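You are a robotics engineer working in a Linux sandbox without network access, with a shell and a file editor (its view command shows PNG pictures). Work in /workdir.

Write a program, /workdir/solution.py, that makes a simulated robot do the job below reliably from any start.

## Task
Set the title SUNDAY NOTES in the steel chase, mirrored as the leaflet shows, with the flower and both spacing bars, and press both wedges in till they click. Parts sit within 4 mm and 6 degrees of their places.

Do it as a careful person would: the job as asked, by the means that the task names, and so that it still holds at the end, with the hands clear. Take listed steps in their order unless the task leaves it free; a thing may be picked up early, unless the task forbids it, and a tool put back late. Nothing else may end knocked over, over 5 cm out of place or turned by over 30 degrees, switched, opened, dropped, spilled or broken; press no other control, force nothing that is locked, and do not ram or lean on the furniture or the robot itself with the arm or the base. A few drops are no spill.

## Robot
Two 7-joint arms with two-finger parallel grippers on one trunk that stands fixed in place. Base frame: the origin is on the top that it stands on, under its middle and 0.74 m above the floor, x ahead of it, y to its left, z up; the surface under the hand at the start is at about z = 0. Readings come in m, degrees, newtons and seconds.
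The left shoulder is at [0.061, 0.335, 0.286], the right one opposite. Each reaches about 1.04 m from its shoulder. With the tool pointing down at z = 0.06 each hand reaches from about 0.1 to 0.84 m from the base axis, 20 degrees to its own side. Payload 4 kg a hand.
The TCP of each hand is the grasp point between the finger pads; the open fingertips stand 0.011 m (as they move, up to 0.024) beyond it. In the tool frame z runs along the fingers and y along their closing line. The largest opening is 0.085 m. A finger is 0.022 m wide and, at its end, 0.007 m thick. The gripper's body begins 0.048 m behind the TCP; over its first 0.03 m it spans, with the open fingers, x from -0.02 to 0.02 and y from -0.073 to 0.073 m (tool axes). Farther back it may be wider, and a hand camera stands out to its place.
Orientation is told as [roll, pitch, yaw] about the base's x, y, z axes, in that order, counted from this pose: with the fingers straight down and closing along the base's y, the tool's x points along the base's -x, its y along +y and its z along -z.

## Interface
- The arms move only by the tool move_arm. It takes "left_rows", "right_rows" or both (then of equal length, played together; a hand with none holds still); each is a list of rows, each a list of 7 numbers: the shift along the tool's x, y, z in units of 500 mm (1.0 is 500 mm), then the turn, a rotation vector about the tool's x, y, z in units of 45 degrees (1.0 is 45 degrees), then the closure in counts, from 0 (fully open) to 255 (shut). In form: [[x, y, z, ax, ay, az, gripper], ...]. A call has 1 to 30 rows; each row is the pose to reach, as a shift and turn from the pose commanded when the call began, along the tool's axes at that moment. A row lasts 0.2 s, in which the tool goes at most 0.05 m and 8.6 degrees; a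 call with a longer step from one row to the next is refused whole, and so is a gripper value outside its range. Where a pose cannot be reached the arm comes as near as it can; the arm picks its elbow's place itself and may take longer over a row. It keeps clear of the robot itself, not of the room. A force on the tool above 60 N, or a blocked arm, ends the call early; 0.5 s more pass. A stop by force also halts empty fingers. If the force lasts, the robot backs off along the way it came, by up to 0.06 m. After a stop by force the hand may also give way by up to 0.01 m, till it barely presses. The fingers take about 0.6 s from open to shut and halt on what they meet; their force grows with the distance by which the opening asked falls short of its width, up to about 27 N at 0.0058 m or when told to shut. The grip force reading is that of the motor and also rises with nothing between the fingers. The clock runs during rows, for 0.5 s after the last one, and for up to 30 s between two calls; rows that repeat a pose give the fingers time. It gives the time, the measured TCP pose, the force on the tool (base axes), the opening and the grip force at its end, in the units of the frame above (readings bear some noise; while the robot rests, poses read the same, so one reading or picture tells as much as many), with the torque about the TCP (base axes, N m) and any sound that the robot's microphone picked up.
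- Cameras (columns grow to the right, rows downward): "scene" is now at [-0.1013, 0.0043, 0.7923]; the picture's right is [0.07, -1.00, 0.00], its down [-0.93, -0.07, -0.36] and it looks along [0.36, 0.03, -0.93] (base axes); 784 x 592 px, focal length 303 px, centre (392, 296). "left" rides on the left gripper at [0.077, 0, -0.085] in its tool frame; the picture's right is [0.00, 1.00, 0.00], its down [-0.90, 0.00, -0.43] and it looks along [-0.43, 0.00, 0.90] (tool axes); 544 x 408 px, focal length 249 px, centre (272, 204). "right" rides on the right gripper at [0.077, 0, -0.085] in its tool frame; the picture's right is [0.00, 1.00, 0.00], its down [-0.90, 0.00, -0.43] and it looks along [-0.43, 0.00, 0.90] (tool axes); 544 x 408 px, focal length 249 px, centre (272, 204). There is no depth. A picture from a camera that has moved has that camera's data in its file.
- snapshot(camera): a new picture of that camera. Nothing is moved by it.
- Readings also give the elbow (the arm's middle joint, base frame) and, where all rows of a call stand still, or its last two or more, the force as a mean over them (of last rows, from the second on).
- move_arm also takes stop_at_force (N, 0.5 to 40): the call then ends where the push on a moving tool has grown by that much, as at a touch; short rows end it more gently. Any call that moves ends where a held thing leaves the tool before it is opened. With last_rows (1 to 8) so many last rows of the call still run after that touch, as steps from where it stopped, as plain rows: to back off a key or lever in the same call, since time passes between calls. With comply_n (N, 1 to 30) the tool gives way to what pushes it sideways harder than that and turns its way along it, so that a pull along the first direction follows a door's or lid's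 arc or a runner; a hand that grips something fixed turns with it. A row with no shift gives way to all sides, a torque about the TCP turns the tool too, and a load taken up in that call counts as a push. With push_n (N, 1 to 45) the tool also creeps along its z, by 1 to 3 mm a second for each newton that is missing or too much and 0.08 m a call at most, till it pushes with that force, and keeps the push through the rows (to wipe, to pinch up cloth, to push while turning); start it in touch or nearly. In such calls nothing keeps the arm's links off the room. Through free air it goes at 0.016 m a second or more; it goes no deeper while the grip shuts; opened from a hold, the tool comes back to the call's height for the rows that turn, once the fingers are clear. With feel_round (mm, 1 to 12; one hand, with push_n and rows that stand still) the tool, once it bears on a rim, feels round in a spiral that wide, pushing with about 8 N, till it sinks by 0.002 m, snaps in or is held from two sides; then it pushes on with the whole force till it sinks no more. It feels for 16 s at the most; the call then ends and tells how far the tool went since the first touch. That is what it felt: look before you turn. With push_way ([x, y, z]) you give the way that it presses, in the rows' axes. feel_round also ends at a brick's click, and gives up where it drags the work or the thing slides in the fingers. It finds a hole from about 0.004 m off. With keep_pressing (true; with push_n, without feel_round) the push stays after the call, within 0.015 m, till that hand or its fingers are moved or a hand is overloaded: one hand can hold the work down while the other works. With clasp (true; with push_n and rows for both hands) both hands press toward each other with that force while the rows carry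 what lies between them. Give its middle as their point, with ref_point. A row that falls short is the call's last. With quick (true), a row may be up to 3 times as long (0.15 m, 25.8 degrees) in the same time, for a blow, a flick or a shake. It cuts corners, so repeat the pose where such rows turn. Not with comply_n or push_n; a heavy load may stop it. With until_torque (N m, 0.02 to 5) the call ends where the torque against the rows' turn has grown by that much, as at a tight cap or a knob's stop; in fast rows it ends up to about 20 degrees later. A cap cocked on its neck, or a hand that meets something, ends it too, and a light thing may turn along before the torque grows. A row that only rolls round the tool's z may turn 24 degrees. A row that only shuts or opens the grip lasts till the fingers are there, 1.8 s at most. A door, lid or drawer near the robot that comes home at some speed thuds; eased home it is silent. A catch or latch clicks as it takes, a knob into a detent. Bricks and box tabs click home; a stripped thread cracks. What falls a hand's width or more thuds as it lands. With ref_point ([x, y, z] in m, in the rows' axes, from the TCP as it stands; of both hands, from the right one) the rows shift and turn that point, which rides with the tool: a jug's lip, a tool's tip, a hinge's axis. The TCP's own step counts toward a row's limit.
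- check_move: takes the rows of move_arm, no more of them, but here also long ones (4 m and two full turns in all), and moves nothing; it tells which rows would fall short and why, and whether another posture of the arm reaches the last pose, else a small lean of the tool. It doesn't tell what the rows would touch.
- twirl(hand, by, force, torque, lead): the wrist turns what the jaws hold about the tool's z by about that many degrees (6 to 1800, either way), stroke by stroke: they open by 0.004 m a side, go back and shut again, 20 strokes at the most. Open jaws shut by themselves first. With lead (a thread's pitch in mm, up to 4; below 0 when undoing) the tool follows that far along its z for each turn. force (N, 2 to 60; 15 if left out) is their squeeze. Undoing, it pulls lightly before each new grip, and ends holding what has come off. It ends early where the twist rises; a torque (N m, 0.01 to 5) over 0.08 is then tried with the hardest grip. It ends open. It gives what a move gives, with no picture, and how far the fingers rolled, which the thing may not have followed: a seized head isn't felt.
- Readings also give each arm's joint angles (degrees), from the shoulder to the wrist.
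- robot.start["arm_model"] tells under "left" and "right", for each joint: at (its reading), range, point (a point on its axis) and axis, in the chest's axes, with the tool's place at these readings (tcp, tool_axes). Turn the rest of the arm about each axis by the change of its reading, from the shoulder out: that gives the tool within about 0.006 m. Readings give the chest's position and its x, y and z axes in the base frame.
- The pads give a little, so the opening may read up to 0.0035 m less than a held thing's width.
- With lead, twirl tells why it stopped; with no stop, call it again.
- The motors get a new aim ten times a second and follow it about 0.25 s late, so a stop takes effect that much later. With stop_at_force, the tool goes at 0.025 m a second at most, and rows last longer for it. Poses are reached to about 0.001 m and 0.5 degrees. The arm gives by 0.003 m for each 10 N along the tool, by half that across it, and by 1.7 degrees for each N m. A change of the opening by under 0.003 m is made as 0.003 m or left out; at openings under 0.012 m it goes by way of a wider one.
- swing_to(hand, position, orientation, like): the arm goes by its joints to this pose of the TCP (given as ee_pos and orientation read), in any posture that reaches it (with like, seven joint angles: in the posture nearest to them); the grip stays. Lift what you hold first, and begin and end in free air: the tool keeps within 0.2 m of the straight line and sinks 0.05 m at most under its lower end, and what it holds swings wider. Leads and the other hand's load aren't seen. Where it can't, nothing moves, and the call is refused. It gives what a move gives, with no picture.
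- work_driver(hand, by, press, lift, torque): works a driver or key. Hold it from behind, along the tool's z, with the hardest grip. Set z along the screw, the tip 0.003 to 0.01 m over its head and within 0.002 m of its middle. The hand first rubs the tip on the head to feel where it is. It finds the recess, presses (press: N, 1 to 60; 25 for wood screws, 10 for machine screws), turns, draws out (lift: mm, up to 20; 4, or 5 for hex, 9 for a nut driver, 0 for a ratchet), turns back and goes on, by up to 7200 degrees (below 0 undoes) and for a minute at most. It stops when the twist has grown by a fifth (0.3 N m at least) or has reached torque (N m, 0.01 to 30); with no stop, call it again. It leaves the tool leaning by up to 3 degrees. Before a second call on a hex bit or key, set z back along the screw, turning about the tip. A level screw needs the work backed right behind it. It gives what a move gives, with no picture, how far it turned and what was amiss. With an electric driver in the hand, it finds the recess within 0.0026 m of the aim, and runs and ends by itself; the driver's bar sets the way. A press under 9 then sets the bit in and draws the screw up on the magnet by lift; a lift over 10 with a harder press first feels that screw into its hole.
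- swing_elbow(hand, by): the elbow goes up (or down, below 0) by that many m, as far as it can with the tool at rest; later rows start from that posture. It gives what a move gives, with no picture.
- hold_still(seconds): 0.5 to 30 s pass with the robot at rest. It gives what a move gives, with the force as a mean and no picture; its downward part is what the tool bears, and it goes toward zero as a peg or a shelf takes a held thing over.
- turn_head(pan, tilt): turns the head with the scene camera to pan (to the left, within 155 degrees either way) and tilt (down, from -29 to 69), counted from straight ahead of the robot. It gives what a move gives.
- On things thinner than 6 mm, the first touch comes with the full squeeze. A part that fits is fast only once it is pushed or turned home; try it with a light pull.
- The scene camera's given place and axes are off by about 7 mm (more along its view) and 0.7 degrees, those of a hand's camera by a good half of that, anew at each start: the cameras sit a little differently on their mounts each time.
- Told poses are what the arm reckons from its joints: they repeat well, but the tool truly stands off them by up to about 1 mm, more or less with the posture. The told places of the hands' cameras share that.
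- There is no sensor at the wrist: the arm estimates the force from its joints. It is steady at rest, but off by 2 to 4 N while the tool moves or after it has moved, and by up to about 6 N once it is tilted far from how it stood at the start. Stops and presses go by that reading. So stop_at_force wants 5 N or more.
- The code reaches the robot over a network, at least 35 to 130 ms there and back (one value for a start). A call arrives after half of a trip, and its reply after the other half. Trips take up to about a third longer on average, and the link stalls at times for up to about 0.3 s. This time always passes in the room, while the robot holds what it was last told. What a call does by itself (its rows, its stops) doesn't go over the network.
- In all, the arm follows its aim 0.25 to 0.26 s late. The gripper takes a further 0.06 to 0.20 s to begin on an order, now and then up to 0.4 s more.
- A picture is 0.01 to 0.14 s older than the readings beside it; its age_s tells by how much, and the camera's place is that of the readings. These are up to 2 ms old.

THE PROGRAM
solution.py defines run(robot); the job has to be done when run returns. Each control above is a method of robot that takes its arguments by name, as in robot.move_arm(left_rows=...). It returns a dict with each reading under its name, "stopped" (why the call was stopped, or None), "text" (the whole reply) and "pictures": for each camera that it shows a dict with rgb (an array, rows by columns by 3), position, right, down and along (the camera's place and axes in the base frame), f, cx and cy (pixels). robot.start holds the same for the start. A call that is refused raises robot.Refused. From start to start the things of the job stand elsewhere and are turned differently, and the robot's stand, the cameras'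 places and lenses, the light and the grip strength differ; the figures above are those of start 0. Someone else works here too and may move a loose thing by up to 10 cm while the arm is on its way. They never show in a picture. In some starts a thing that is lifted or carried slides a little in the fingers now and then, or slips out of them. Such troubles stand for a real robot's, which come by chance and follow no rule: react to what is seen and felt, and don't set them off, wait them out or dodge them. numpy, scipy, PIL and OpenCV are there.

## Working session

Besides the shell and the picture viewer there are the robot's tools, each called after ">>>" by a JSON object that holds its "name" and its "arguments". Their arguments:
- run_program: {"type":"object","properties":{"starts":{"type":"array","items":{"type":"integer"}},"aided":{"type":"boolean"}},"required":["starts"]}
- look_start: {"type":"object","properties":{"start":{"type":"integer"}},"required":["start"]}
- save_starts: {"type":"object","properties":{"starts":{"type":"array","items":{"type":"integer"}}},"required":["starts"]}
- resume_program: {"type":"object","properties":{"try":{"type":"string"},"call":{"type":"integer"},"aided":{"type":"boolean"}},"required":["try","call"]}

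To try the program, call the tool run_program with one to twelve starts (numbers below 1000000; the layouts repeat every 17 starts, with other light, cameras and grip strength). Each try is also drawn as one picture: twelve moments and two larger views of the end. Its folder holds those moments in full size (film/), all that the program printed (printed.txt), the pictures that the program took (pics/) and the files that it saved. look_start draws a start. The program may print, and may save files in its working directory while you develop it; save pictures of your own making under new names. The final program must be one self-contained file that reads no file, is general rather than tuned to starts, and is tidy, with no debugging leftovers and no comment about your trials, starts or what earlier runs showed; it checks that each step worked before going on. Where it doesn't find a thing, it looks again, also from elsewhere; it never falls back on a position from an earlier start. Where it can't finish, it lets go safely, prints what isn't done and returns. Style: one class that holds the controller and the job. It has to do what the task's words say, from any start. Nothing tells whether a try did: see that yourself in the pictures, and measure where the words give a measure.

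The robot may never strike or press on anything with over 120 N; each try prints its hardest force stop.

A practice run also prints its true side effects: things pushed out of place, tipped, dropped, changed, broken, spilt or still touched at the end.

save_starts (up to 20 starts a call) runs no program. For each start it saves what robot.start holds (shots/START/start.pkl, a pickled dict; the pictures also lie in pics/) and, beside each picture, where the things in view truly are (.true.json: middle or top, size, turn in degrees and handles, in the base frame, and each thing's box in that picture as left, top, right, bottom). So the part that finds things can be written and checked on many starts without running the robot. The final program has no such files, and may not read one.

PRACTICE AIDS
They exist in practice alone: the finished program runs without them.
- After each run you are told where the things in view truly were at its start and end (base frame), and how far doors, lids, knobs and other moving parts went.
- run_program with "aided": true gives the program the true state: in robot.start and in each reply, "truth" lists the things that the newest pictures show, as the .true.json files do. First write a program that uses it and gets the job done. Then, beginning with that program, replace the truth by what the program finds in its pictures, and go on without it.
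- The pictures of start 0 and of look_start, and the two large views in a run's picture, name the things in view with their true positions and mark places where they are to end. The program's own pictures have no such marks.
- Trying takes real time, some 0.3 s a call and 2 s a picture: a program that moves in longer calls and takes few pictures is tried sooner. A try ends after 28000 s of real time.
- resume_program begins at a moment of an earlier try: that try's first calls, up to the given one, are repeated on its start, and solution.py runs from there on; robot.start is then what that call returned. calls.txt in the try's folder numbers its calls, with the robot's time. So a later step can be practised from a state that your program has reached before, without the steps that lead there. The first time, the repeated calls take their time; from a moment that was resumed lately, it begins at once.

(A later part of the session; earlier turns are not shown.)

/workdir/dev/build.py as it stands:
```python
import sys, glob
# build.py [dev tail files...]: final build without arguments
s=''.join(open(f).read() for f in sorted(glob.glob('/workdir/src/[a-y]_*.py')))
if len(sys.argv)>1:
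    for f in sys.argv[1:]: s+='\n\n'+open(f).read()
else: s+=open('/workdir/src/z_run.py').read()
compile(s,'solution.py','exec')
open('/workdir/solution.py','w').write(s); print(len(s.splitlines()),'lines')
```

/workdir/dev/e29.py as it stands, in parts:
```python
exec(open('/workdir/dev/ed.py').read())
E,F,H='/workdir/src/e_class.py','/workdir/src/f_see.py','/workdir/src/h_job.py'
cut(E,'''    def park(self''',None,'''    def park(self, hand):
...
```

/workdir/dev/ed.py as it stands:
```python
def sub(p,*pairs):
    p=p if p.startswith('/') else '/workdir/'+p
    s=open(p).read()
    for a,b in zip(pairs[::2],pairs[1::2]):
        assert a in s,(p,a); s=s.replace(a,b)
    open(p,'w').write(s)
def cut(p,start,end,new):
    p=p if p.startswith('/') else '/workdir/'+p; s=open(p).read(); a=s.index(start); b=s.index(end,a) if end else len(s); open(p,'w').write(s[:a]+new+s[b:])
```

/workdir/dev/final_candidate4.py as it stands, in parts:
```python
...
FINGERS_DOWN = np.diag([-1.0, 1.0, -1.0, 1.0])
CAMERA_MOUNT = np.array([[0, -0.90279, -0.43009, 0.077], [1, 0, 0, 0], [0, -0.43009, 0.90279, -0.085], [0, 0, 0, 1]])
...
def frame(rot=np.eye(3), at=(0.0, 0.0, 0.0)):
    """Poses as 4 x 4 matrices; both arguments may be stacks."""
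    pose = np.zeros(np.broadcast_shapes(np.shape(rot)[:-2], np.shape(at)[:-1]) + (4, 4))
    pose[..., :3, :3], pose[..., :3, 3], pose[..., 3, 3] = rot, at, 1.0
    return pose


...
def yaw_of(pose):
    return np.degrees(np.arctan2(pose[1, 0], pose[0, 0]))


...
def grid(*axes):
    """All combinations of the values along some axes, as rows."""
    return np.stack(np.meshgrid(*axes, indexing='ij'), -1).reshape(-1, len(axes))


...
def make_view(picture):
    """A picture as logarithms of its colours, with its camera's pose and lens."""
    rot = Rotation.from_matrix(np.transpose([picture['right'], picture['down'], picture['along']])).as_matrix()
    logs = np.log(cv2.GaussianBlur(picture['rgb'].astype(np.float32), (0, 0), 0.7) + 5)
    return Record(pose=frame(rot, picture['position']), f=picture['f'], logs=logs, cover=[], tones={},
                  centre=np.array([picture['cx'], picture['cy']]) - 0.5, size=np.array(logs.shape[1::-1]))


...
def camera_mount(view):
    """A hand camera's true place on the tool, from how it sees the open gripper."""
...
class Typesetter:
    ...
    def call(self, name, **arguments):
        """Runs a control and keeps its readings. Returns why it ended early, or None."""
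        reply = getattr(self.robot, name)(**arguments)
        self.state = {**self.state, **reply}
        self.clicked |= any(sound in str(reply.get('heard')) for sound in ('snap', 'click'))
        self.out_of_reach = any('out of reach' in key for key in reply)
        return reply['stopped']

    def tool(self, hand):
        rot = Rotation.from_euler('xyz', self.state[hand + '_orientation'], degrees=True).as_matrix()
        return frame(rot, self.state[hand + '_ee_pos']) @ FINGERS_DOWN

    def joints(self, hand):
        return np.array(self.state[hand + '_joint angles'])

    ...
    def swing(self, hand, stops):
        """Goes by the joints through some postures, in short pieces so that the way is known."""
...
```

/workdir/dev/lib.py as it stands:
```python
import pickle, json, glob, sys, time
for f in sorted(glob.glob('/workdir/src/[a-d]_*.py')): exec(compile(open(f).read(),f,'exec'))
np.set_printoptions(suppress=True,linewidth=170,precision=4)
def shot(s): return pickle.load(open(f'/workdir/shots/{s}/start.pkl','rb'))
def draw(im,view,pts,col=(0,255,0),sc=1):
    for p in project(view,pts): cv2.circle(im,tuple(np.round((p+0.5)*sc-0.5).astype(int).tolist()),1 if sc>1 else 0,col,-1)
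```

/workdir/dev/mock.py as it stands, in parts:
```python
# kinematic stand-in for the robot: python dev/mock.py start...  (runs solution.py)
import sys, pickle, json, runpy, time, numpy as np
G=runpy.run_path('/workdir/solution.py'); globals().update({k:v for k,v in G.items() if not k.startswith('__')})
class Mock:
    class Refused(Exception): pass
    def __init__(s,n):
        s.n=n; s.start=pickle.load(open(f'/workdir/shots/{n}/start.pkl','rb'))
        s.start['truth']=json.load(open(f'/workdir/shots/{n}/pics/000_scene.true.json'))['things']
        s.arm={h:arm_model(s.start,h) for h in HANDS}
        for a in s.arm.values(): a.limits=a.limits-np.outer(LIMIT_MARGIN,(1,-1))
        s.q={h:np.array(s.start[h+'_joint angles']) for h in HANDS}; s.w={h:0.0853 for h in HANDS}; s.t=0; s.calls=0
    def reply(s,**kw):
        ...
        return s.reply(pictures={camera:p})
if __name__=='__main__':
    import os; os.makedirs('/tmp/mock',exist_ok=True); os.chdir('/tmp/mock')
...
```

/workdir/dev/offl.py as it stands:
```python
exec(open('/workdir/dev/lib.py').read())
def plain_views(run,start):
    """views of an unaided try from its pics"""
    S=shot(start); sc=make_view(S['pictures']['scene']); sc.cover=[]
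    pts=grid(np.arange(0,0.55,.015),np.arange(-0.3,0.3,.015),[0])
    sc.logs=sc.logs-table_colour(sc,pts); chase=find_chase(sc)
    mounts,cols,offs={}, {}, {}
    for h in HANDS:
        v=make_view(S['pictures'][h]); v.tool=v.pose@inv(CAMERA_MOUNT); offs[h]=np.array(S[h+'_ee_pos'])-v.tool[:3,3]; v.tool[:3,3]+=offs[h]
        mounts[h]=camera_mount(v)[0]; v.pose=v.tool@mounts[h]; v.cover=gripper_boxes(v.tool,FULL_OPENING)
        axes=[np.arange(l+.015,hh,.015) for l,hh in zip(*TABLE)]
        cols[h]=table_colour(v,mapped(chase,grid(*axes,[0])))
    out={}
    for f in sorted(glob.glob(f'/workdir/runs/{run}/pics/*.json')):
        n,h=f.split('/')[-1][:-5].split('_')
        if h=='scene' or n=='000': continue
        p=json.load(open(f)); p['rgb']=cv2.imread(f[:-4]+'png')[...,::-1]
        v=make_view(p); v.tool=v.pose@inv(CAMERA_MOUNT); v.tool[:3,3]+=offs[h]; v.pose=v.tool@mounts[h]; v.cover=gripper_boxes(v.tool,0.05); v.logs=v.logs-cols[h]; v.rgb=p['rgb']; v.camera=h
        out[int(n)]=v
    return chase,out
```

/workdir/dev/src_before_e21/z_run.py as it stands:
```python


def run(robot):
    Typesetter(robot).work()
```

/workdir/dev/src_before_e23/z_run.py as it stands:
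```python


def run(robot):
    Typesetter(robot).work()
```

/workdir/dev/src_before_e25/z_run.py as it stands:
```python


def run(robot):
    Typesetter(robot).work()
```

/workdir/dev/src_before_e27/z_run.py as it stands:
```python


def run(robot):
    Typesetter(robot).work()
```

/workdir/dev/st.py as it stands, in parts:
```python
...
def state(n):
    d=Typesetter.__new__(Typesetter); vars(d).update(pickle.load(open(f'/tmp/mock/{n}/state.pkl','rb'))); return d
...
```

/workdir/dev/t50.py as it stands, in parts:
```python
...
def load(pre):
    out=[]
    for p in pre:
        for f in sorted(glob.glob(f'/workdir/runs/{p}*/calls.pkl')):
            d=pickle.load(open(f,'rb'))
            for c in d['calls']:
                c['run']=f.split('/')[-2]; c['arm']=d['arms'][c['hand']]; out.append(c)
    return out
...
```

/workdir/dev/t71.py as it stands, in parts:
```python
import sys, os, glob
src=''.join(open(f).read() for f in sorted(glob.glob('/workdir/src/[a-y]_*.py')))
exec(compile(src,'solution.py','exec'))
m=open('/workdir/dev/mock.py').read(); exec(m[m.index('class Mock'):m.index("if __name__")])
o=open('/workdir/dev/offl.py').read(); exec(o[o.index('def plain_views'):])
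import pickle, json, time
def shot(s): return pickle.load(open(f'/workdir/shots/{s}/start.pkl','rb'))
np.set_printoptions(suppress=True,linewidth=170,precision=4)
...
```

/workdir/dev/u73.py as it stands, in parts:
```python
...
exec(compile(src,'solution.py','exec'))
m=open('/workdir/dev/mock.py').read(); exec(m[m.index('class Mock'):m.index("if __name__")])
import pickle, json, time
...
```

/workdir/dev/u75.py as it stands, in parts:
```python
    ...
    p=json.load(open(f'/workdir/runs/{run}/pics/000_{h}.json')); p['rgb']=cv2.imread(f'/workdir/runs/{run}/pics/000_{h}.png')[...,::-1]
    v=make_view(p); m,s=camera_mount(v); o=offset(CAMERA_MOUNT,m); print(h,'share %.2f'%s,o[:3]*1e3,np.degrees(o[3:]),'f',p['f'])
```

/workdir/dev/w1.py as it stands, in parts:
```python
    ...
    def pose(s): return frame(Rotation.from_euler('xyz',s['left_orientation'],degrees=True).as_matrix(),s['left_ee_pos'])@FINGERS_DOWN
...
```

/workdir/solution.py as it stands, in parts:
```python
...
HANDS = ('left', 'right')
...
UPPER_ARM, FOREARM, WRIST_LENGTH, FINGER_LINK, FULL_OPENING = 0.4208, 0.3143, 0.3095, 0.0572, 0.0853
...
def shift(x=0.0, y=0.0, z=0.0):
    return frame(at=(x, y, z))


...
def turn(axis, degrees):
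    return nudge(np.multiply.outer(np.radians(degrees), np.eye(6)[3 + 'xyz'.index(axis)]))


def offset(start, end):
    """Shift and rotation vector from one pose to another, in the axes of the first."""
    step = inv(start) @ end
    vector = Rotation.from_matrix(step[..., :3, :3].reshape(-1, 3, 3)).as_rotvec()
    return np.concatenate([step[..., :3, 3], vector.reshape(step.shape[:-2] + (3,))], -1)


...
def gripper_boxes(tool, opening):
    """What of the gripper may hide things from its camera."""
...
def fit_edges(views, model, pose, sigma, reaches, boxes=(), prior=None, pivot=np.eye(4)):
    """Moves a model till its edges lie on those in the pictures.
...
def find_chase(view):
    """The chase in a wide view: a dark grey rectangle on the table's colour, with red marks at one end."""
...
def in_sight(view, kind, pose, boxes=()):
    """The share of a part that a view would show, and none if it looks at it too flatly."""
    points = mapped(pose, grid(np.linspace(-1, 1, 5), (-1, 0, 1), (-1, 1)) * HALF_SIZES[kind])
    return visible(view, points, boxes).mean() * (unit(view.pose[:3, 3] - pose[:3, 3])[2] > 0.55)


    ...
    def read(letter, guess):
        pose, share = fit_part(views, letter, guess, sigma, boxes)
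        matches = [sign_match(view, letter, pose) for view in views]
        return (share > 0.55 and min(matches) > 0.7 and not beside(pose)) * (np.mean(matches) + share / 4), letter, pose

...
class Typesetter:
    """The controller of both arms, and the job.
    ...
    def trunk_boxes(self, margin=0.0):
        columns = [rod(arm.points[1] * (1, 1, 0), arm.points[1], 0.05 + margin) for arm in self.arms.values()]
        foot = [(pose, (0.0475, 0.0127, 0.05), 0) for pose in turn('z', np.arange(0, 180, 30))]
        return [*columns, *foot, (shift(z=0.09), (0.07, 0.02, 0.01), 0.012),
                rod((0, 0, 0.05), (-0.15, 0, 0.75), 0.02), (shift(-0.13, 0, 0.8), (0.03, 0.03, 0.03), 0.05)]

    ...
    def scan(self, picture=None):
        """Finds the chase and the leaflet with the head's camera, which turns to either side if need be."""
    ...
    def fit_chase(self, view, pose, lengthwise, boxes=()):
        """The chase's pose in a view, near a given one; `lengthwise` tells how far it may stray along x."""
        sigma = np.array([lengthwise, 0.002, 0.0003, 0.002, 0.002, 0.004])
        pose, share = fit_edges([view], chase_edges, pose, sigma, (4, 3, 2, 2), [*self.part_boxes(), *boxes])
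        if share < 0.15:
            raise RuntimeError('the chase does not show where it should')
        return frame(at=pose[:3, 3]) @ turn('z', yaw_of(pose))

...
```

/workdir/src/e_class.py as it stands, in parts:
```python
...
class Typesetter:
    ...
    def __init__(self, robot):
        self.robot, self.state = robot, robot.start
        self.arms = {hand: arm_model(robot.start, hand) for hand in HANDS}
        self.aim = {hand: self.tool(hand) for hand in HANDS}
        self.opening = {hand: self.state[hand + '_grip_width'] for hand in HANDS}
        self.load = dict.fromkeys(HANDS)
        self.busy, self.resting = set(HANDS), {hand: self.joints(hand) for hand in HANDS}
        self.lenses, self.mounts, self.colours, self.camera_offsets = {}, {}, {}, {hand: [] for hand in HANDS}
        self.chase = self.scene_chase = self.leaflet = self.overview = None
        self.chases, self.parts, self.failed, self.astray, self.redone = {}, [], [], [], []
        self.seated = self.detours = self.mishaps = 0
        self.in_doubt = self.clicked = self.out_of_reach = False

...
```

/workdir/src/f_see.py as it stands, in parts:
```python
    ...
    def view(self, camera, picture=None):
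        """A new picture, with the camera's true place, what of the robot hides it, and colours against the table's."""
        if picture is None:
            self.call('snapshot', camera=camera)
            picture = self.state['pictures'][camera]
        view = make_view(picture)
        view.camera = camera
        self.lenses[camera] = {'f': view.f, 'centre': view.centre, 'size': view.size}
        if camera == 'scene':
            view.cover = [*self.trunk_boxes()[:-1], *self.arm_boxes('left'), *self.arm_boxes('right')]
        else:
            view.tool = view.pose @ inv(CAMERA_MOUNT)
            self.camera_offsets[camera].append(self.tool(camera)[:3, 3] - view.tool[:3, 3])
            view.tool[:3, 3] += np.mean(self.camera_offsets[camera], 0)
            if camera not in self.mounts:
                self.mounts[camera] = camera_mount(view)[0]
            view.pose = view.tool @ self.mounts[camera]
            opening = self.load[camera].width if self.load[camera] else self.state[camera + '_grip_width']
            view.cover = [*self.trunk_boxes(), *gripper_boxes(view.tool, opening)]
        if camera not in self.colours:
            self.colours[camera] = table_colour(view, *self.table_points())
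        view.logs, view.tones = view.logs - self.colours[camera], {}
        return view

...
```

View /workdir/dev/m1.png

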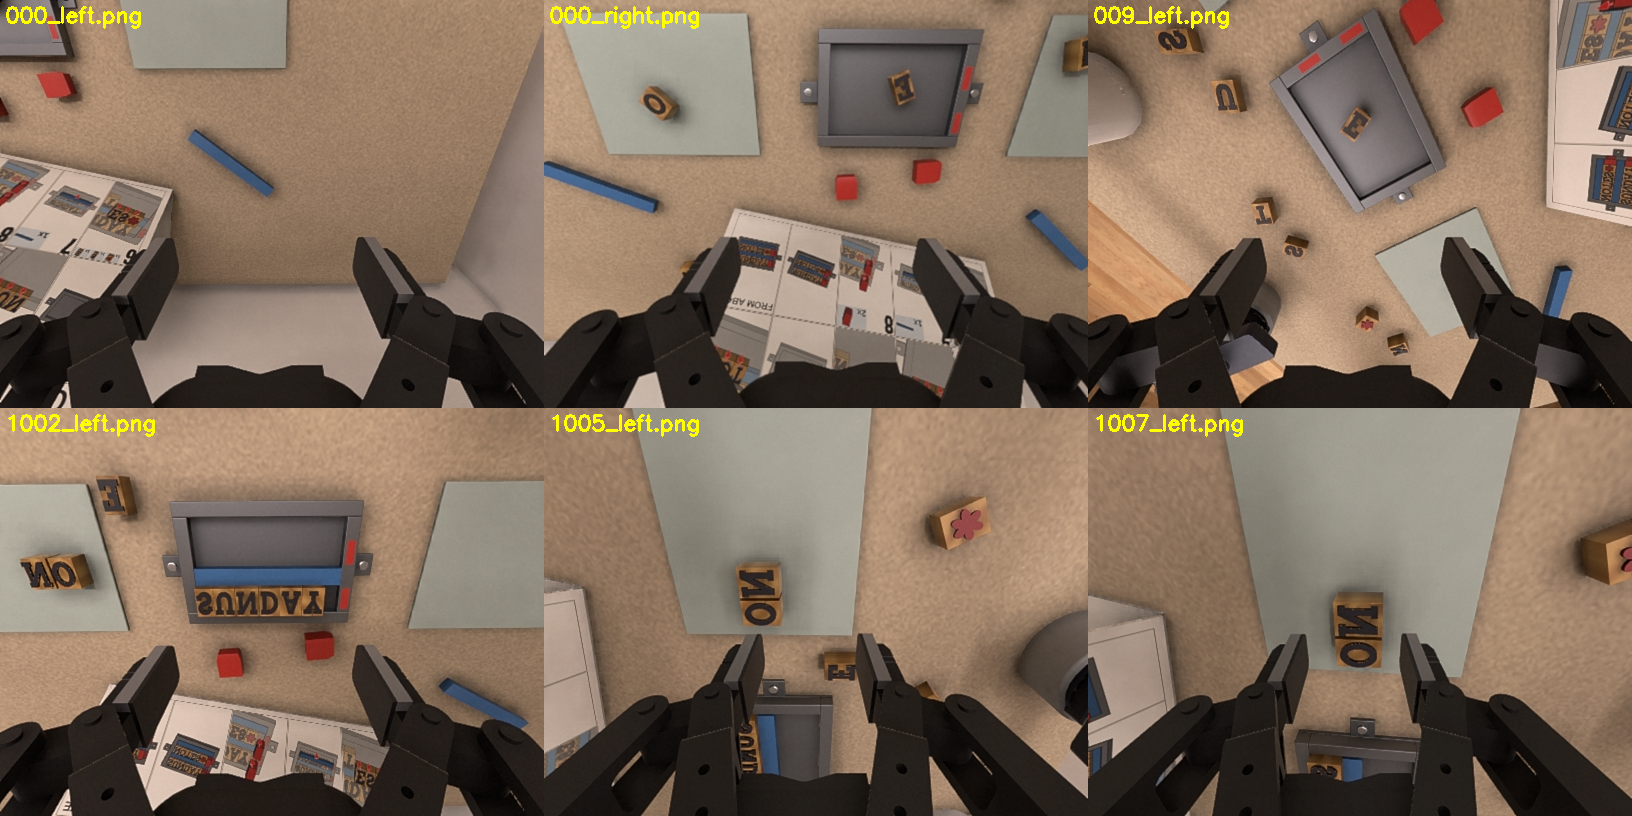

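```bash
cd /workdir && cat > dev/u76.py <<'EOF'
import sys, os, glob
src=''.join(open(f).read() for f in sorted(glob.glob('/workdir/src/[a-y]_*.py')))
exec(compile(src,'solution.py','exec'))
m=open('/workdir/dev/mock.py').read(); exec(m[m.index('class Mock'):m.index("if __name__")])
o=open('/workdir/dev/offl.py').read(); exec(o[o.index('def plain_views'):])
import pickle, json, time
def shot(s): return pickle.load(open(f'/workdir/shots/{s}/start.pkl','rb'))
np.set_printoptions(suppress=True,linewidth=170,precision=2)
r=Mock(40007); d=Typesetter(r); S=shot(40007)
d.scan(S['pictures']['scene'])
chase,V=plain_views('069_start40007',40007)
T=shift(0.305,0.15,0)@turn('z',-90)
def show(p): o=offset(T,p); return o[:3]*1e3,np.degrees(o[3:])
if __name__=='__main__':
  print('colour',{h:0 for h in HANDS})
  for n in (9,15):
    v=V[n]; v.cover=[*d.trunk_boxes(),*gripper_boxes(v.tool,FULL_OPENING)]; f=find_chase(v); print(n,v.camera,*show(f),*show(d.fit_chase(v,f,0.004)))
    for g in (f,T):
      p,s=fit_edges([v],chase_edges,g,np.array([0.004, 0.002, 0.0003, 0.002, 0.002, 0.004]),(4,3,2,2)); print('   ',*show(p),s)
  for n in sorted(V):
    v=V[n]
    if v.camera=='left' and n<420 and in_sight(v,'bar',T)>0.5:
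      p,s=fit_edges([v],chase_edges,T,np.array([0.004, 0.002, 0.0003, 0.002, 0.002, 0.004]),(4,3,2,2)); print(n,*show(p),'%.2f'%s)
EOF
python dev/u76.py
```

```text
colour {'left': 0, 'right': 0}
9 left [-4.47  5.78 -0.42] [ 0.11 -0.06 -0.01] [-4.45  5.78 -0.42] [ 0.    0.   -0.02]
    [-4.45  5.78 -0.42] [ 0.13 -0.07 -0.02] 0.9554140127388535
    [-4.45  5.73 -0.09] [ 0.02 -0.01 -0.01] 0.9585987261146497
15 right [-0.58  0.06 -0.14] [ 0.09 -0.02  0.21] [-0.58  0.07 -0.12] [0.   0.   0.23]
    [-0.58  0.07 -0.12] [ 0.12 -0.03  0.23] 0.8885350318471338
    [-0.57  0.05 -0.05] [ 0.03 -0.01  0.18] 0.8949044585987261
9 [-4.45  5.73 -0.09] [ 0.02 -0.01 -0.01] 0.96
248 [ 4.34  3.51 -0.25] [ 0.02 -0.03 -0.03] 0.58
259 [ 0.28 -1.45  0.65] [ 0.04 -0.    0.04] 0.84
272 [ 4.7   3.24 -0.14] [ 0.03 -0.01  0.01] 0.63
280 [ 4.4   3.48 -0.48] [ 0.02 -0.03 -0.09] 0.68
284 [ 2.48 -1.1   0.43] [ 0.03  0.01 -0.12] 0.89
288 [2.96 0.08 0.6 ] [ 0.04 -0.08  0.16] 0.81
291 [ 1.74 -0.33 -0.8 ] [-0.02 -0.09  0.09] 0.81
294 [ 2.35 -1.23  0.68] [-0.12  0.09  0.26] 0.72
297 [ 4.86  3.81 -0.31] [ 0.   -0.05  0.12] 0.79
299 [ 3.15  3.51 -0.79] [ 0.04 -0.04 -0.06] 0.65
307 [ 2.02  3.51 -0.73] [ 0.07 -0.03 -0.18] 0.52
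315 [ 2.38  3.56 -0.79] [ 0.04 -0.06 -0.07] 0.50
319 [ 2.64 -0.99  0.27] [ 0.03  0.   -0.14] 0.92
323 [ 2.9  -0.05  0.44] [ 0.03 -0.08  0.16] 0.80
326 [ 1.68 -0.27 -0.75] [-0.03 -0.08  0.14] 0.80
329 [ 2.28 -1.38  0.58] [-0.08  0.06  0.09] 0.67
332 [ 4.88  3.71 -0.3 ] [ 0.01 -0.04  0.12] 0.83
334 [ 2.03  3.94 -0.65] [ 0.04 -0.06 -0.09] 0.52
342 [ 1.83  3.54 -0.56] [ 0.04 -0.03 -0.22] 0.56
350 [ 1.85  3.81 -0.63] [ 0.04 -0.05 -0.07] 0.52
354 [ 2.43 -0.87  0.21] [ 0.02 -0.   -0.13] 0.91
357 [3.03 0.12 0.38] [ 0.02 -0.06  0.16] 0.82
360 [ 1.51 -0.15 -0.71] [-0.03 -0.08  0.11] 0.79
363 [ 2.4  -1.39  0.65] [-0.11  0.09  0.19] 0.69
367 [ 1.42  3.69 -0.8 ] [-0.01 -0.13  0.  ] 0.62
369 [-0.43  3.31 -1.64] [ 0.1  -0.09 -0.12] 0.64
376 [-0.12  3.66 -1.35] [ 0.1   0.01 -0.31] 0.57
384 [ 1.71  3.64 -1.4 ] [ 0.09 -0.05 -0.07] 0.67
388 [ 0.36 -1.64  0.61] [ 0.04 -0.02  0.01] 0.85
419 [-3.24  3.55  0.01] [0.01 0.03 0.09] 0.45
```

```bash
cd /workdir && cat > dev/u77.py <<'EOF'
exec(open('/workdir/dev/u76.py').read().replace("if __name__=='__main__':","if 0:"))
from scipy.optimize import least_squares
def raw(n,h):
    p=json.load(open(f'/workdir/runs/069_start40007/pics/{n:03d}_{h}.json')); p['rgb']=cv2.imread(f'/workdir/runs/069_start40007/pics/{n:03d}_{h}.png')[...,::-1]; return make_view(p),p
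for n in (0,9,259,284,319,1002):
    v,p=raw(n,'left'); m,s=camera_mount(v); o=offset(CAMERA_MOUNT,m); print(n,'share %.2f'%s,o[:3]*1e3,np.degrees(o[3:]),p['f'],p['cx'],p['cy'])
for n in sorted(V):
    v=V[n]
    if n<345 and in_sight(v,'bar',T)>0.5:
      best=max((fit_edges([v],chase_edges,T@shift(*g),np.array([0.01, 0.01, 0.0003, 0.002, 0.002, 0.004]),(4,3,2,2)) for g in grid(*[(-.004,0,.004)]*2,[0])),key=lambda f:f[1])
      e=best[0][:3,3]-T[:3,3]; print(n,v.camera,show(best[0])[0],'%.2f'%best[1],'in tool',1e3*e@v.tool[:3,:3],'yaw %.0f lean %.0f dist %.2f'%(yaw_of(v.tool@FINGERS_DOWN),np.degrees(np.arccos(-v.tool[2,2])),norm(v.pose[:3,3]-T[:3,3])))
EOF
python dev/u77.py
```

```text
0 share 0.98 [ 3.43  4.89 -0.39] [ 0.14 -0.11  0.31] 249.1 272.0 204.0
9 share 0.96 [ 3.5   4.92 -0.35] [ 0.16 -0.12  0.32] 249.1 272.0 204.0
259 share 0.99 [ 3.37  4.9  -0.34] [ 0.14 -0.07  0.34] 249.1 272.0 204.0
284 share 1.00 [ 3.38  4.64 -0.51] [ 0.03 -0.08  0.34] 249.1 272.0 204.0
319 share 1.00 [ 3.38  4.65 -0.5 ] [ 0.03 -0.08  0.34] 249.1 272.0 204.0
1002 share 1.00 [ 3.39  4.45 -0.64] [-0.06 -0.06  0.34] 249.1 272.0 204.0
9 left [-4.46  5.75 -0.1 ] 0.96 in tool [6.74 2.74 0.09] yaw -120 lean 0 dist 0.31
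15 right [-0.59  0.05 -0.04] 0.90 in tool [-0.05  0.59  0.05] yaw 0 lean 0 dist 0.27
19 right [-0.28 -0.41  0.32] 0.85 in tool [ 0.41  0.28 -0.32] yaw 0 lean 0 dist 0.19
23 right [-0.16 -0.25  0.08] 0.86 in tool [ 0.25  0.12 -0.13] yaw -0 lean 20 dist 0.19
26 right [-0.4  -0.54  0.39] 0.92 in tool [ 0.4   0.48 -0.46] yaw -2 lean 20 dist 0.19
29 right [-0.46  0.09  0.23] 0.91 in tool [-0.03  0.5  -0.16] yaw 1 lean 20 dist 0.18
33 right [-0.35 -0.28  0.44] 0.76 in tool [ 0.11  0.43 -0.44] yaw 23 lean 0 dist 0.22
35 right [-0.12 -0.38  0.52] 0.76 in tool [ 0.3   0.25 -0.52] yaw 22 lean 0 dist 0.18
51 right [-0.23  1.1  -0.03] 0.83 in tool [ 0.71  0.86 -0.09] yaw -118 lean 10 dist 0.31
64 right [0.13 0.15 0.19] 0.67 in tool [ 0.09 -0.15 -0.21] yaw 90 lean 10 dist 0.21
73 right [ 0.45 -0.01 -0.09] 0.76 in tool [0.46 0.02 0.02] yaw 91 lean 9 dist 0.23
89 right [-3.98  0.12 -0.7 ] 0.69 in tool [3.98 0.15 0.68] yaw -90 lean 0 dist 0.17
98 right [ 0.08  0.52 -0.26] 0.87 in tool [-0.09  0.51  0.26] yaw -90 lean 1 dist 0.18
113 right [ 0.63 -0.44  0.11] 0.64 in tool [0.64 0.45 0.  ] yaw 90 lean 10 dist 0.19
122 right [ 0.01 -0.37  0.13] 0.68 in tool [ 0.03  0.37 -0.12] yaw 90 lean 10 dist 0.20
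125 right [-0.5   0.05  0.01] 0.77 in tool [-0.41 -0.3  -0.01] yaw 120 lean 0 dist 0.26
248 left [ 4.34  3.52 -0.25] 0.59 in tool [ 4.37 -3.48  0.24] yaw 90 lean 0 dist 0.18
259 left [ 0.27 -1.46  0.67] 0.85 in tool [ 1.46 -0.26 -0.67] yaw 0 lean 0 dist 0.20
272 left [ 4.85  3.26 -0.08] 0.63 in tool [ 4.84 -3.27  0.07] yaw 90 lean 0 dist 0.18
280 left [ 4.92  3.5  -0.39] 0.70 in tool [ 4.92 -3.5   0.46] yaw 90 lean 1 dist 0.19
284 left [ 2.49 -1.11  0.43] 0.89 in tool [ 2.2  -1.6  -0.41] yaw 30 lean 0 dist 0.19
288 left [2.96 0.08 0.6 ] 0.81 in tool [ 1.42 -2.65  0.32] yaw 30 lean 20 dist 0.18
291 left [ 1.74 -0.33 -0.8 ] 0.81 in tool [ 1.3  -1.44  0.18] yaw 28 lean 20 dist 0.18
294 left [ 2.36 -1.22  0.68] 0.72 in tool [ 2.38 -1.35 -0.21] yaw 32 lean 20 dist 0.20
297 left [ 4.85  3.83 -0.32] 0.80 in tool [ 4.83 -3.83 -0.5 ] yaw 90 lean 10 dist 0.22
299 left [ 3.29  3.52 -0.8 ] 0.67 in tool [ 3.38 -3.52  0.21] yaw 90 lean 10 dist 0.19
307 left [ 4.71  3.49 -0.7 ] 0.68 in tool [ 4.75 -3.5  -0.12] yaw 90 lean 10 dist 0.17
315 left [ 4.09  3.53 -0.86] 0.68 in tool [ 4.17 -3.53  0.23] yaw 90 lean 9 dist 0.19
319 left [ 2.66 -0.99  0.29] 0.92 in tool [ 2.19 -1.81 -0.29] yaw 30 lean 0 dist 0.19
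323 left [ 2.9  -0.05  0.44] 0.80 in tool [ 1.49 -2.49  0.44] yaw 30 lean 20 dist 0.18
326 left [ 1.68 -0.26 -0.75] 0.81 in tool [ 1.21 -1.4   0.17] yaw 29 lean 20 dist 0.18
329 left [ 2.42 -0.99  0.78] 0.74 in tool [ 2.25 -1.5  -0.4 ] yaw 32 lean 20 dist 0.20
332 left [ 4.89  3.73 -0.31] 0.83 in tool [ 4.84 -3.77 -0.53] yaw 90 lean 10 dist 0.22
334 left [ 3.65  3.94 -0.69] 0.68 in tool [ 3.68 -3.97  0.06] yaw 90 lean 10 dist 0.19
342 left [ 4.69  3.52 -0.5 ] 0.71 in tool [ 4.69 -3.53 -0.32] yaw 90 lean 10 dist 0.17
```

```bash
cd /workdir && cat > dev/u78.py <<'EOF'
exec(open('/workdir/dev/lib.py').read())
import os
np.set_printoptions(precision=1)
R=[]
for s in sorted(map(int,os.listdir('/workdir/shots'))):
    S=shot(s)
    for h in HANDS:
        p=S['pictures'][h]; rot = Rotation.from_matrix(np.transpose([p['right'], p['down'], p['along']])).as_matrix(); C=frame(rot,p['position'])
        T=frame(Rotation.from_euler('xyz', S[h + '_orientation'], degrees=True).as_matrix(), S[h + '_ee_pos']) @ FINGERS_DOWN
        o=offset(C@inv(CAMERA_MOUNT),T); R.append((s,h,o[:3]*1e3,np.degrees(o[3:]),np.array(S[h+'_ee_pos'])))
A=np.array([r[2] for r in R]); print(len(A),A.mean(0),A.std(0),np.abs(A).max(0))
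for r in sorted(R,key=lambda r:-norm(r[2]))[:12]: print(*r[:4],r[4].round(2).tolist())
print([r for r in R if r[0]==40007])
EOF
python dev/u78.py; cat shots/40007/pics/000_left.json; python - <<'EOF'
import pickle
S=pickle.load(open('/workdir/shots/40007/start.pkl','rb')); print(S['text'][:1500] if 'text' in S else S.keys())
EOF
```

```text
274 [0.1 0.  0.1] [0.7 0.6 0.4] [4.5 1.4 2.4]
40007 left [-4.5  0.7 -1.6] [-0.   0.1  0. ] [0.48, 0.51, 0.31]
39 left [ 2.1  1.1 -2.4] [-0.  0. -0.] [0.41, 0.21, 0.31]
4 left [1.3 1.  0.7] [-0.   0.1 -0. ] [0.47, 0.28, 0.3]
242 right [-1.4 -0.4 -0.6] [-0.  -0.  -0.1] [0.44, -0.14, 0.27]
8 left [1.2 0.9 0.7] [0.  0.1 0.1] [0.4, 0.48, 0.32]
56 left [1.4 0.9 0.1] [-0.2  0.1 -0. ] [0.48, 0.25, 0.25]
241 left [1.5 0.3 0.4] [-0.  0.  0.] [0.44, 0.12, 0.32]
72 left [ 1.3 -0.8  0.3] [0.  0.  0.1] [0.41, 0.21, 0.33]
221 left [-1.  -1.   0.7] [0. 0. 0.] [0.44, 0.12, 0.31]
253 left [ 0.6  0.7 -1.2] [-0. -0.  0.] [0.45, 0.1, 0.27]
9 left [0.8 1.  0.8] [-0.  0. -0.] [0.43, 0.16, 0.3]
65 left [-0.3 -1.1  0.9] [0.1 0.1 0. ] [0.42, 0.2, 0.31]
[(40007, 'left', array([-4.5,  0.7, -1.6]), array([-0. ,  0.1,  0. ]), array([0.5, 0.5, 0.3])), (40007, 'right', array([ 0.3, -0.4, -0.2]), array([-0. ,  0.1,  0. ]), array([0.4, 0.1, 0.3]))]
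{"position": [0.3966, 0.5053, 0.3922], "right": [-0.0024, 1.0, -0.0022], "down": [0.902, 0.0032, 0.4317], "along": [0.4317, -0.001, -0.902], "f": 249.1, "cx": 272.0, "cy": 204.0, "age_s": 0.117}time_s: 0.0
left_ee_pos: [0.4782, 0.506, 0.3089]
left_orientation: [-0.1, 0.0, 0.1]
left_force: [0.0, 0.0, 0.0]
left_torque: [0.0, 0.0, 0.0]
left_grip_width: 0.085
left_gripper_force: 0.1
left_joint angles: [5.8, 23.3, 43.8, 82.3, -16.2, 80.8, -141.9]
left_elbow: [0.23, 0.3199, 0.6702]
right_ee_pos: [0.3712, 0.0636, 0.2562]
right_orientation: [0.1, 0.0, 0.0]
right_force: [0.0, 0.0, 0.0]
right_torque: [0.0, 0.0, 0.0]
right_grip_width: 0.085
right_gripper_force: 0.1
right_joint angles: [51.7, 28.4, 0.5, 78.3, -0.3, 73.2, 128.8]
right_elbow: [0.188, -0.176, 0.656]
chest position: [-0.0001, -0.0, 0.2857]
chest axes: [[1.0, 0.0004, 0.0], [-0.0004, 1.0, 0.0], [0.0, 0.0, 1.0]]
head pan, tilt: [17.1, 62.2]
```

```bash
cd /workdir && cat > dev/probe.py <<'EOF'
np.set_printoptions(suppress=True,precision=2)
def run(robot):
    d=Typesetter(robot)
    for h in HANDS:
        s=1 if d.joints(h)[6]<0 else -1
        for k in range(5):
            d.call('snapshot',camera=h); v=make_view(d.state['pictures'][h]); T=v.pose@inv(CAMERA_MOUNT); R=d.tool(h); o=offset(T,R)
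            print(h,'yaw %4.0f'%yaw_of(R@FINGERS_DOWN),'tool frame',o[:3]*1e3,np.degrees(o[3:]),'base frame',(R-T)[:3,3]*1e3)
            j=d.joints(h); j[6]+=s*50; d.swing(h,[j])
EOF
python dev/build.py dev/probe.py; head -4 runs/069_start40007/calls.txt
```

```text
2153 lines
1 4.8 s swing_to
2 7.1 s swing_to
3 9.4 s swing_to
4 9.5 s snapshot
```

>>> {"name": "resume_program", "arguments": {"try": "069_start40007", "call": 4}}

```text
start 40007: the program ran to its end; ended at 43 s after 20 calls; force stops 0; side effects: none; picture: runs/071_start40007/film.png
truly, at the start (base frame, m): letter s block middle [0.137, 0.055, 0.012], turned -140.0 degrees; letter u block middle [0.194, 0.253, 0.012], turned 152.0 degrees; letter n block middle [0.169, -0.21, 0.012], turned -96.0 degrees; letter y block middle [0.58, -0.149, 0.012], turned 9.0 degrees; spacing bar middle [0.52, 0.448, 0.007], turned -129.0 degrees; letter n block middle [0.262, 0.358, 0.017], turned 108.0 degrees; letter o block middle [0.318, -0.135, 0.017], turned -45.0 degrees; letter t block middle [0.136, 0.123, 0.012], turned 155.0 degrees; letter e block middle [0.299, 0.159, 0.016], turned 113.0 degrees; letter s block middle [0.186, 0.317, 0.012], turned 63.0 degrees; flower block middle [0.152, -0.125, 0.012], turned -64.0 degrees; spacing bar middle [0.433, -0.254, 0.007], turned -114.0 degrees; locking wedge middle [0.429, 0.101, 0.009], turned -176.0 degrees; locking wedge middle [0.405, 0.212, 0.009], turned 96.0 degrees; leaflet middle [0.609, 0.116, 0.133], turned -103.0 degrees; type board middle [0.305, -0.125, 0.003], turned -90.0 degrees
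truly, at the end (base frame, m): letter s block middle [0.137, 0.055, 0.012], turned -140.0 degrees; letter u block middle [0.194, 0.253, 0.012], turned 152.0 degrees; letter n block middle [0.169, -0.21, 0.012], turned -96.0 degrees; letter d block middle [0.2, 0.484, 0.011], turned 177.0 degrees; letter a block middle [0.1, 0.461, 0.012], turned 145.0 degrees; letter y block middle [0.58, -0.149, 0.012], turned 9.0 degrees; spacing bar middle [0.52, 0.448, 0.007], turned -129.0 degrees; letter n block middle [0.262, 0.358, 0.017], turned 108.0 degrees; letter o block middle [0.318, -0.135, 0.017], turned -45.0 degrees; letter t block middle [0.136, 0.123, 0.012], turned 155.0 degrees; letter e block middle [0.299, 0.159, 0.016], turned 113.0 degrees; letter s block middle [0.186, 0.317, 0.012], turned 63.0 degrees; flower block middle [0.152, -0.125, 0.012], turned -64.0 degrees; spacing bar middle [0.433, -0.254, 0.007], turned -114.0 degrees; locking wedge middle [0.429, 0.101, 0.009], turned -176.0 degrees; locking wedge middle [0.405, 0.212, 0.009], turned 96.0 degrees
left yaw  -45 tool frame [-3.79  0.52 -1.74] [0.05 0.11 0.07] base frame [ 2.96 -2.32  1.88]
left yaw  -95 tool frame [-3.66  0.02 -1.77] [0.04 0.07 0.07] base frame [-0.39 -3.67  1.71]
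left yaw -145 tool frame [-3.61 -0.4  -2.09] [0.04 0.03 0.03] base frame [-3.29 -1.77  1.88]
left yaw  165 tool frame [-4.12 -1.15 -1.83] [ 0.02 -0.09  0.03] base frame [-3.78  2.14  1.65]
left yaw  115 tool frame [-5.1  -0.55 -2.18] [-0.01 -0.06  0.07] base frame [-1.78  4.82  2.15]
right yaw  -75 tool frame [-0.33 -0.36 -0.3 ] [0.02 0.07 0.06] base frame [-0.28 -0.41  0.3 ]
right yaw -125 tool frame [-0.12  0.24 -0.51] [ 0.04 -0.01  0.  ] base frame [ 0.1  -0.23  0.51]
right yaw -174 tool frame [ 0.18  0.28 -0.46] [ 0.07 -0.09  0.05] base frame [ 0.19 -0.25  0.48]
right yaw  135 tool frame [ 0.53  0.48 -0.23] [ 0.02 -0.05 -0.01] base frame [ 0.03 -0.72  0.24]
right yaw   85 tool frame [ 0.46 -0.   -0.23] [-0.04 -0.01 -0.01] base frame [-0.05 -0.45  0.23]
```

```bash
cd /workdir && cat > dev/e30.py <<'EOF'
exec(open('/workdir/dev/ed.py').read())
E,F,H='/workdir/src/e_class.py','/workdir/src/f_see.py','/workdir/src/h_job.py'
sub(F,'''            view.tool = view.pose @ inv(CAMERA_MOUNT)
            self.camera_offsets[camera].append(self.tool(camera)[:3, 3] - view.tool[:3, 3])
            view.tool[:3, 3] += np.mean(self.camera_offsets[camera], 0)
            if camera not in self.mounts:
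                self.mounts[camera] = camera_mount(view)[0]
            view.pose = view.tool @ self.mounts[camera]
''','''            if camera not in self.mounts:
                self.mounts[camera] = camera_mount(view)[0]
            view.tool = self.tool(camera)
            view.pose = view.tool @ self.mounts[camera]
''')
sub(E,'''        self.lenses, self.mounts, self.colours, self.camera_offsets = {}, {}, {}, {hand: [] for hand in HANDS}
''','''        self.lenses, self.mounts, self.colours = {}, {}, {}
''')
EOF
python dev/e30.py; grep -n camera_offsets -r src dev/trace.py dev/resume.py dev/mock2.py
cat > dev/u79.py <<'EOF'
exec(open('/workdir/dev/lib.py').read())
import os
np.set_printoptions(precision=1)
R=[]
for r in sorted(glob.glob('/workdir/runs/0[3-6]*'))[::-1]:
  for h in HANDS:
    f=f'{r}/pics/000_{h}'
    if not os.path.exists(f+'.json') or not os.path.exists(f+'.png') or r.split('start')[1]+h in [x[0] for x in R]: continue
    p=json.load(open(f+'.json')); p['rgb']=cv2.imread(f+'.png')[...,::-1]
    m,s=camera_mount(make_view(p)); o=offset(CAMERA_MOUNT,m); R.append((r.split('start')[1]+h,s,(m-CAMERA_MOUNT)[:3,3]*1e3,np.degrees(o[3:]),r))
print(len(R)); A=np.array([[*r[2],*r[3]] for r in R]); print(A.mean(0),A.std(0),A.min(0),A.max(0))
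for r in sorted(R,key=lambda r:r[1])[:8]: print(r)
EOF
python dev/u79.py; python dev/build.py dev/trace.py dev/calls.py
```

```text
350
[-0.   0.2 -0.   0.1  0.   0. ] [3.1 2.4 4.2 0.2 0.3 0.2] [-7.7 -6.6 -9.4 -0.4 -0.8 -0.6] [ 9.5  6.9 14.6  0.7  0.8  0.7]
('83left', np.float64(0.8433734939759037), array([0.3, 1.7, 1.5]), array([-0. , -0.2,  0.1]), '/workdir/runs/041_start83')
('106right', np.float64(0.8731343283582089), array([-1. ,  1.4,  4.8]), array([ 0.1, -0.3,  0.2]), '/workdir/runs/046_start106')
('65right', np.float64(0.8795180722891566), array([ 0.7, -0.2,  0.2]), array([ 0.4, -0. ,  0. ]), '/workdir/runs/034_start65')
('1010right', np.float64(0.8837209302325582), array([-0.9, -0.2,  5.8]), array([0.4, 0.2, 0.1]), '/workdir/runs/049_start1010')
('40004right', np.float64(0.8854961832061069), array([-4.9,  0.2,  7.8]), array([-0. ,  0.3,  0.7]), '/workdir/runs/069_start40004')
('4011left', np.float64(0.8855421686746988), array([-2.3,  0.2,  0.5]), array([ 0.2,  0.1, -0.1]), '/workdir/runs/061_start4011')
('4008left', np.float64(0.8855421686746988), array([-3.8, -3.2,  2.2]), array([ 0.4,  0.2, -0.2]), '/workdir/runs/061_start4008')
('1018left', np.float64(0.8870967741935484), array([-1.7,  2.4,  9.5]), array([0.2, 0.1, 0.1]), '/workdir/runs/050_start1018')
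2256 lines
```

```bash
cd /workdir && ls && ls dev | head -100 && wc -l src/* && ls runs | tail -5
```

```text
dev
pics
runs
shots
solution.py
src
start0
base.py
build.py
calls.py
chasefit.pkl
collect.py
cr.py
drops.py
e10.py
e11.py
e12.py
e13.py
e14.py
e15.py
e16.py
e17.py
e18.py
e19.py
e20.py
e22.py
e23.py
e24.py
e25.py
e26.py
e27.py
e28.py
e29.py
e30.py
e7.py
e8.py
e9.py
ed.py
fallback.py
final_candidate1.py
final_candidate2.py
final_candidate3.py
final_candidate4.py
fitchase.py
fitgrip.py
flipn.py
glyphimg.pkl
glyphs.py
glyphs2.py
grip.pkl
kin0.py
kin1.py
lib.py
logs.py
m1.png
m2.png
m3.png
mock.py
mock2.py
mock3.py
mockall.sh
mont.py
offl.py
pl.py
probe.py
probe1.py
rel.py
replay.py
resume.py
rs.py
rs2.py
scenes0.png
scenes1.png
scenes2.png
setviews.pkl
sfeat.pkl
soutline.pkl
src_before_e21
src_before_e23
src_before_e25
src_before_e27
sres.pkl
sseated.pkl
st.py
story.sh
struth.pkl
sum.sh
sviews.pkl
sviews2.pkl
t1.py
t10.py
t11.py
t12.py
t13.py
t14.py
t15.py
t16.py
t17.py
t18.py
t19.py
t2.py
t20.py
t21.py
t22.py
t23.py
t24.py
t25.py
    68 src/a_head.py
    31 src/a_headglyphs.py
   214 src/b_geom.py
   156 src/c_plan.py
   209 src/d_vision.py
   396 src/d_vparts.py
   333 src/e_class.py
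   190 src/f_see.py
   240 src/g_hands.py
   303 src/h_job.py
     4 src/z_run.py
  2144 total
069_start40011
069_start40012
071_start40007
117_start12
118_start12
```

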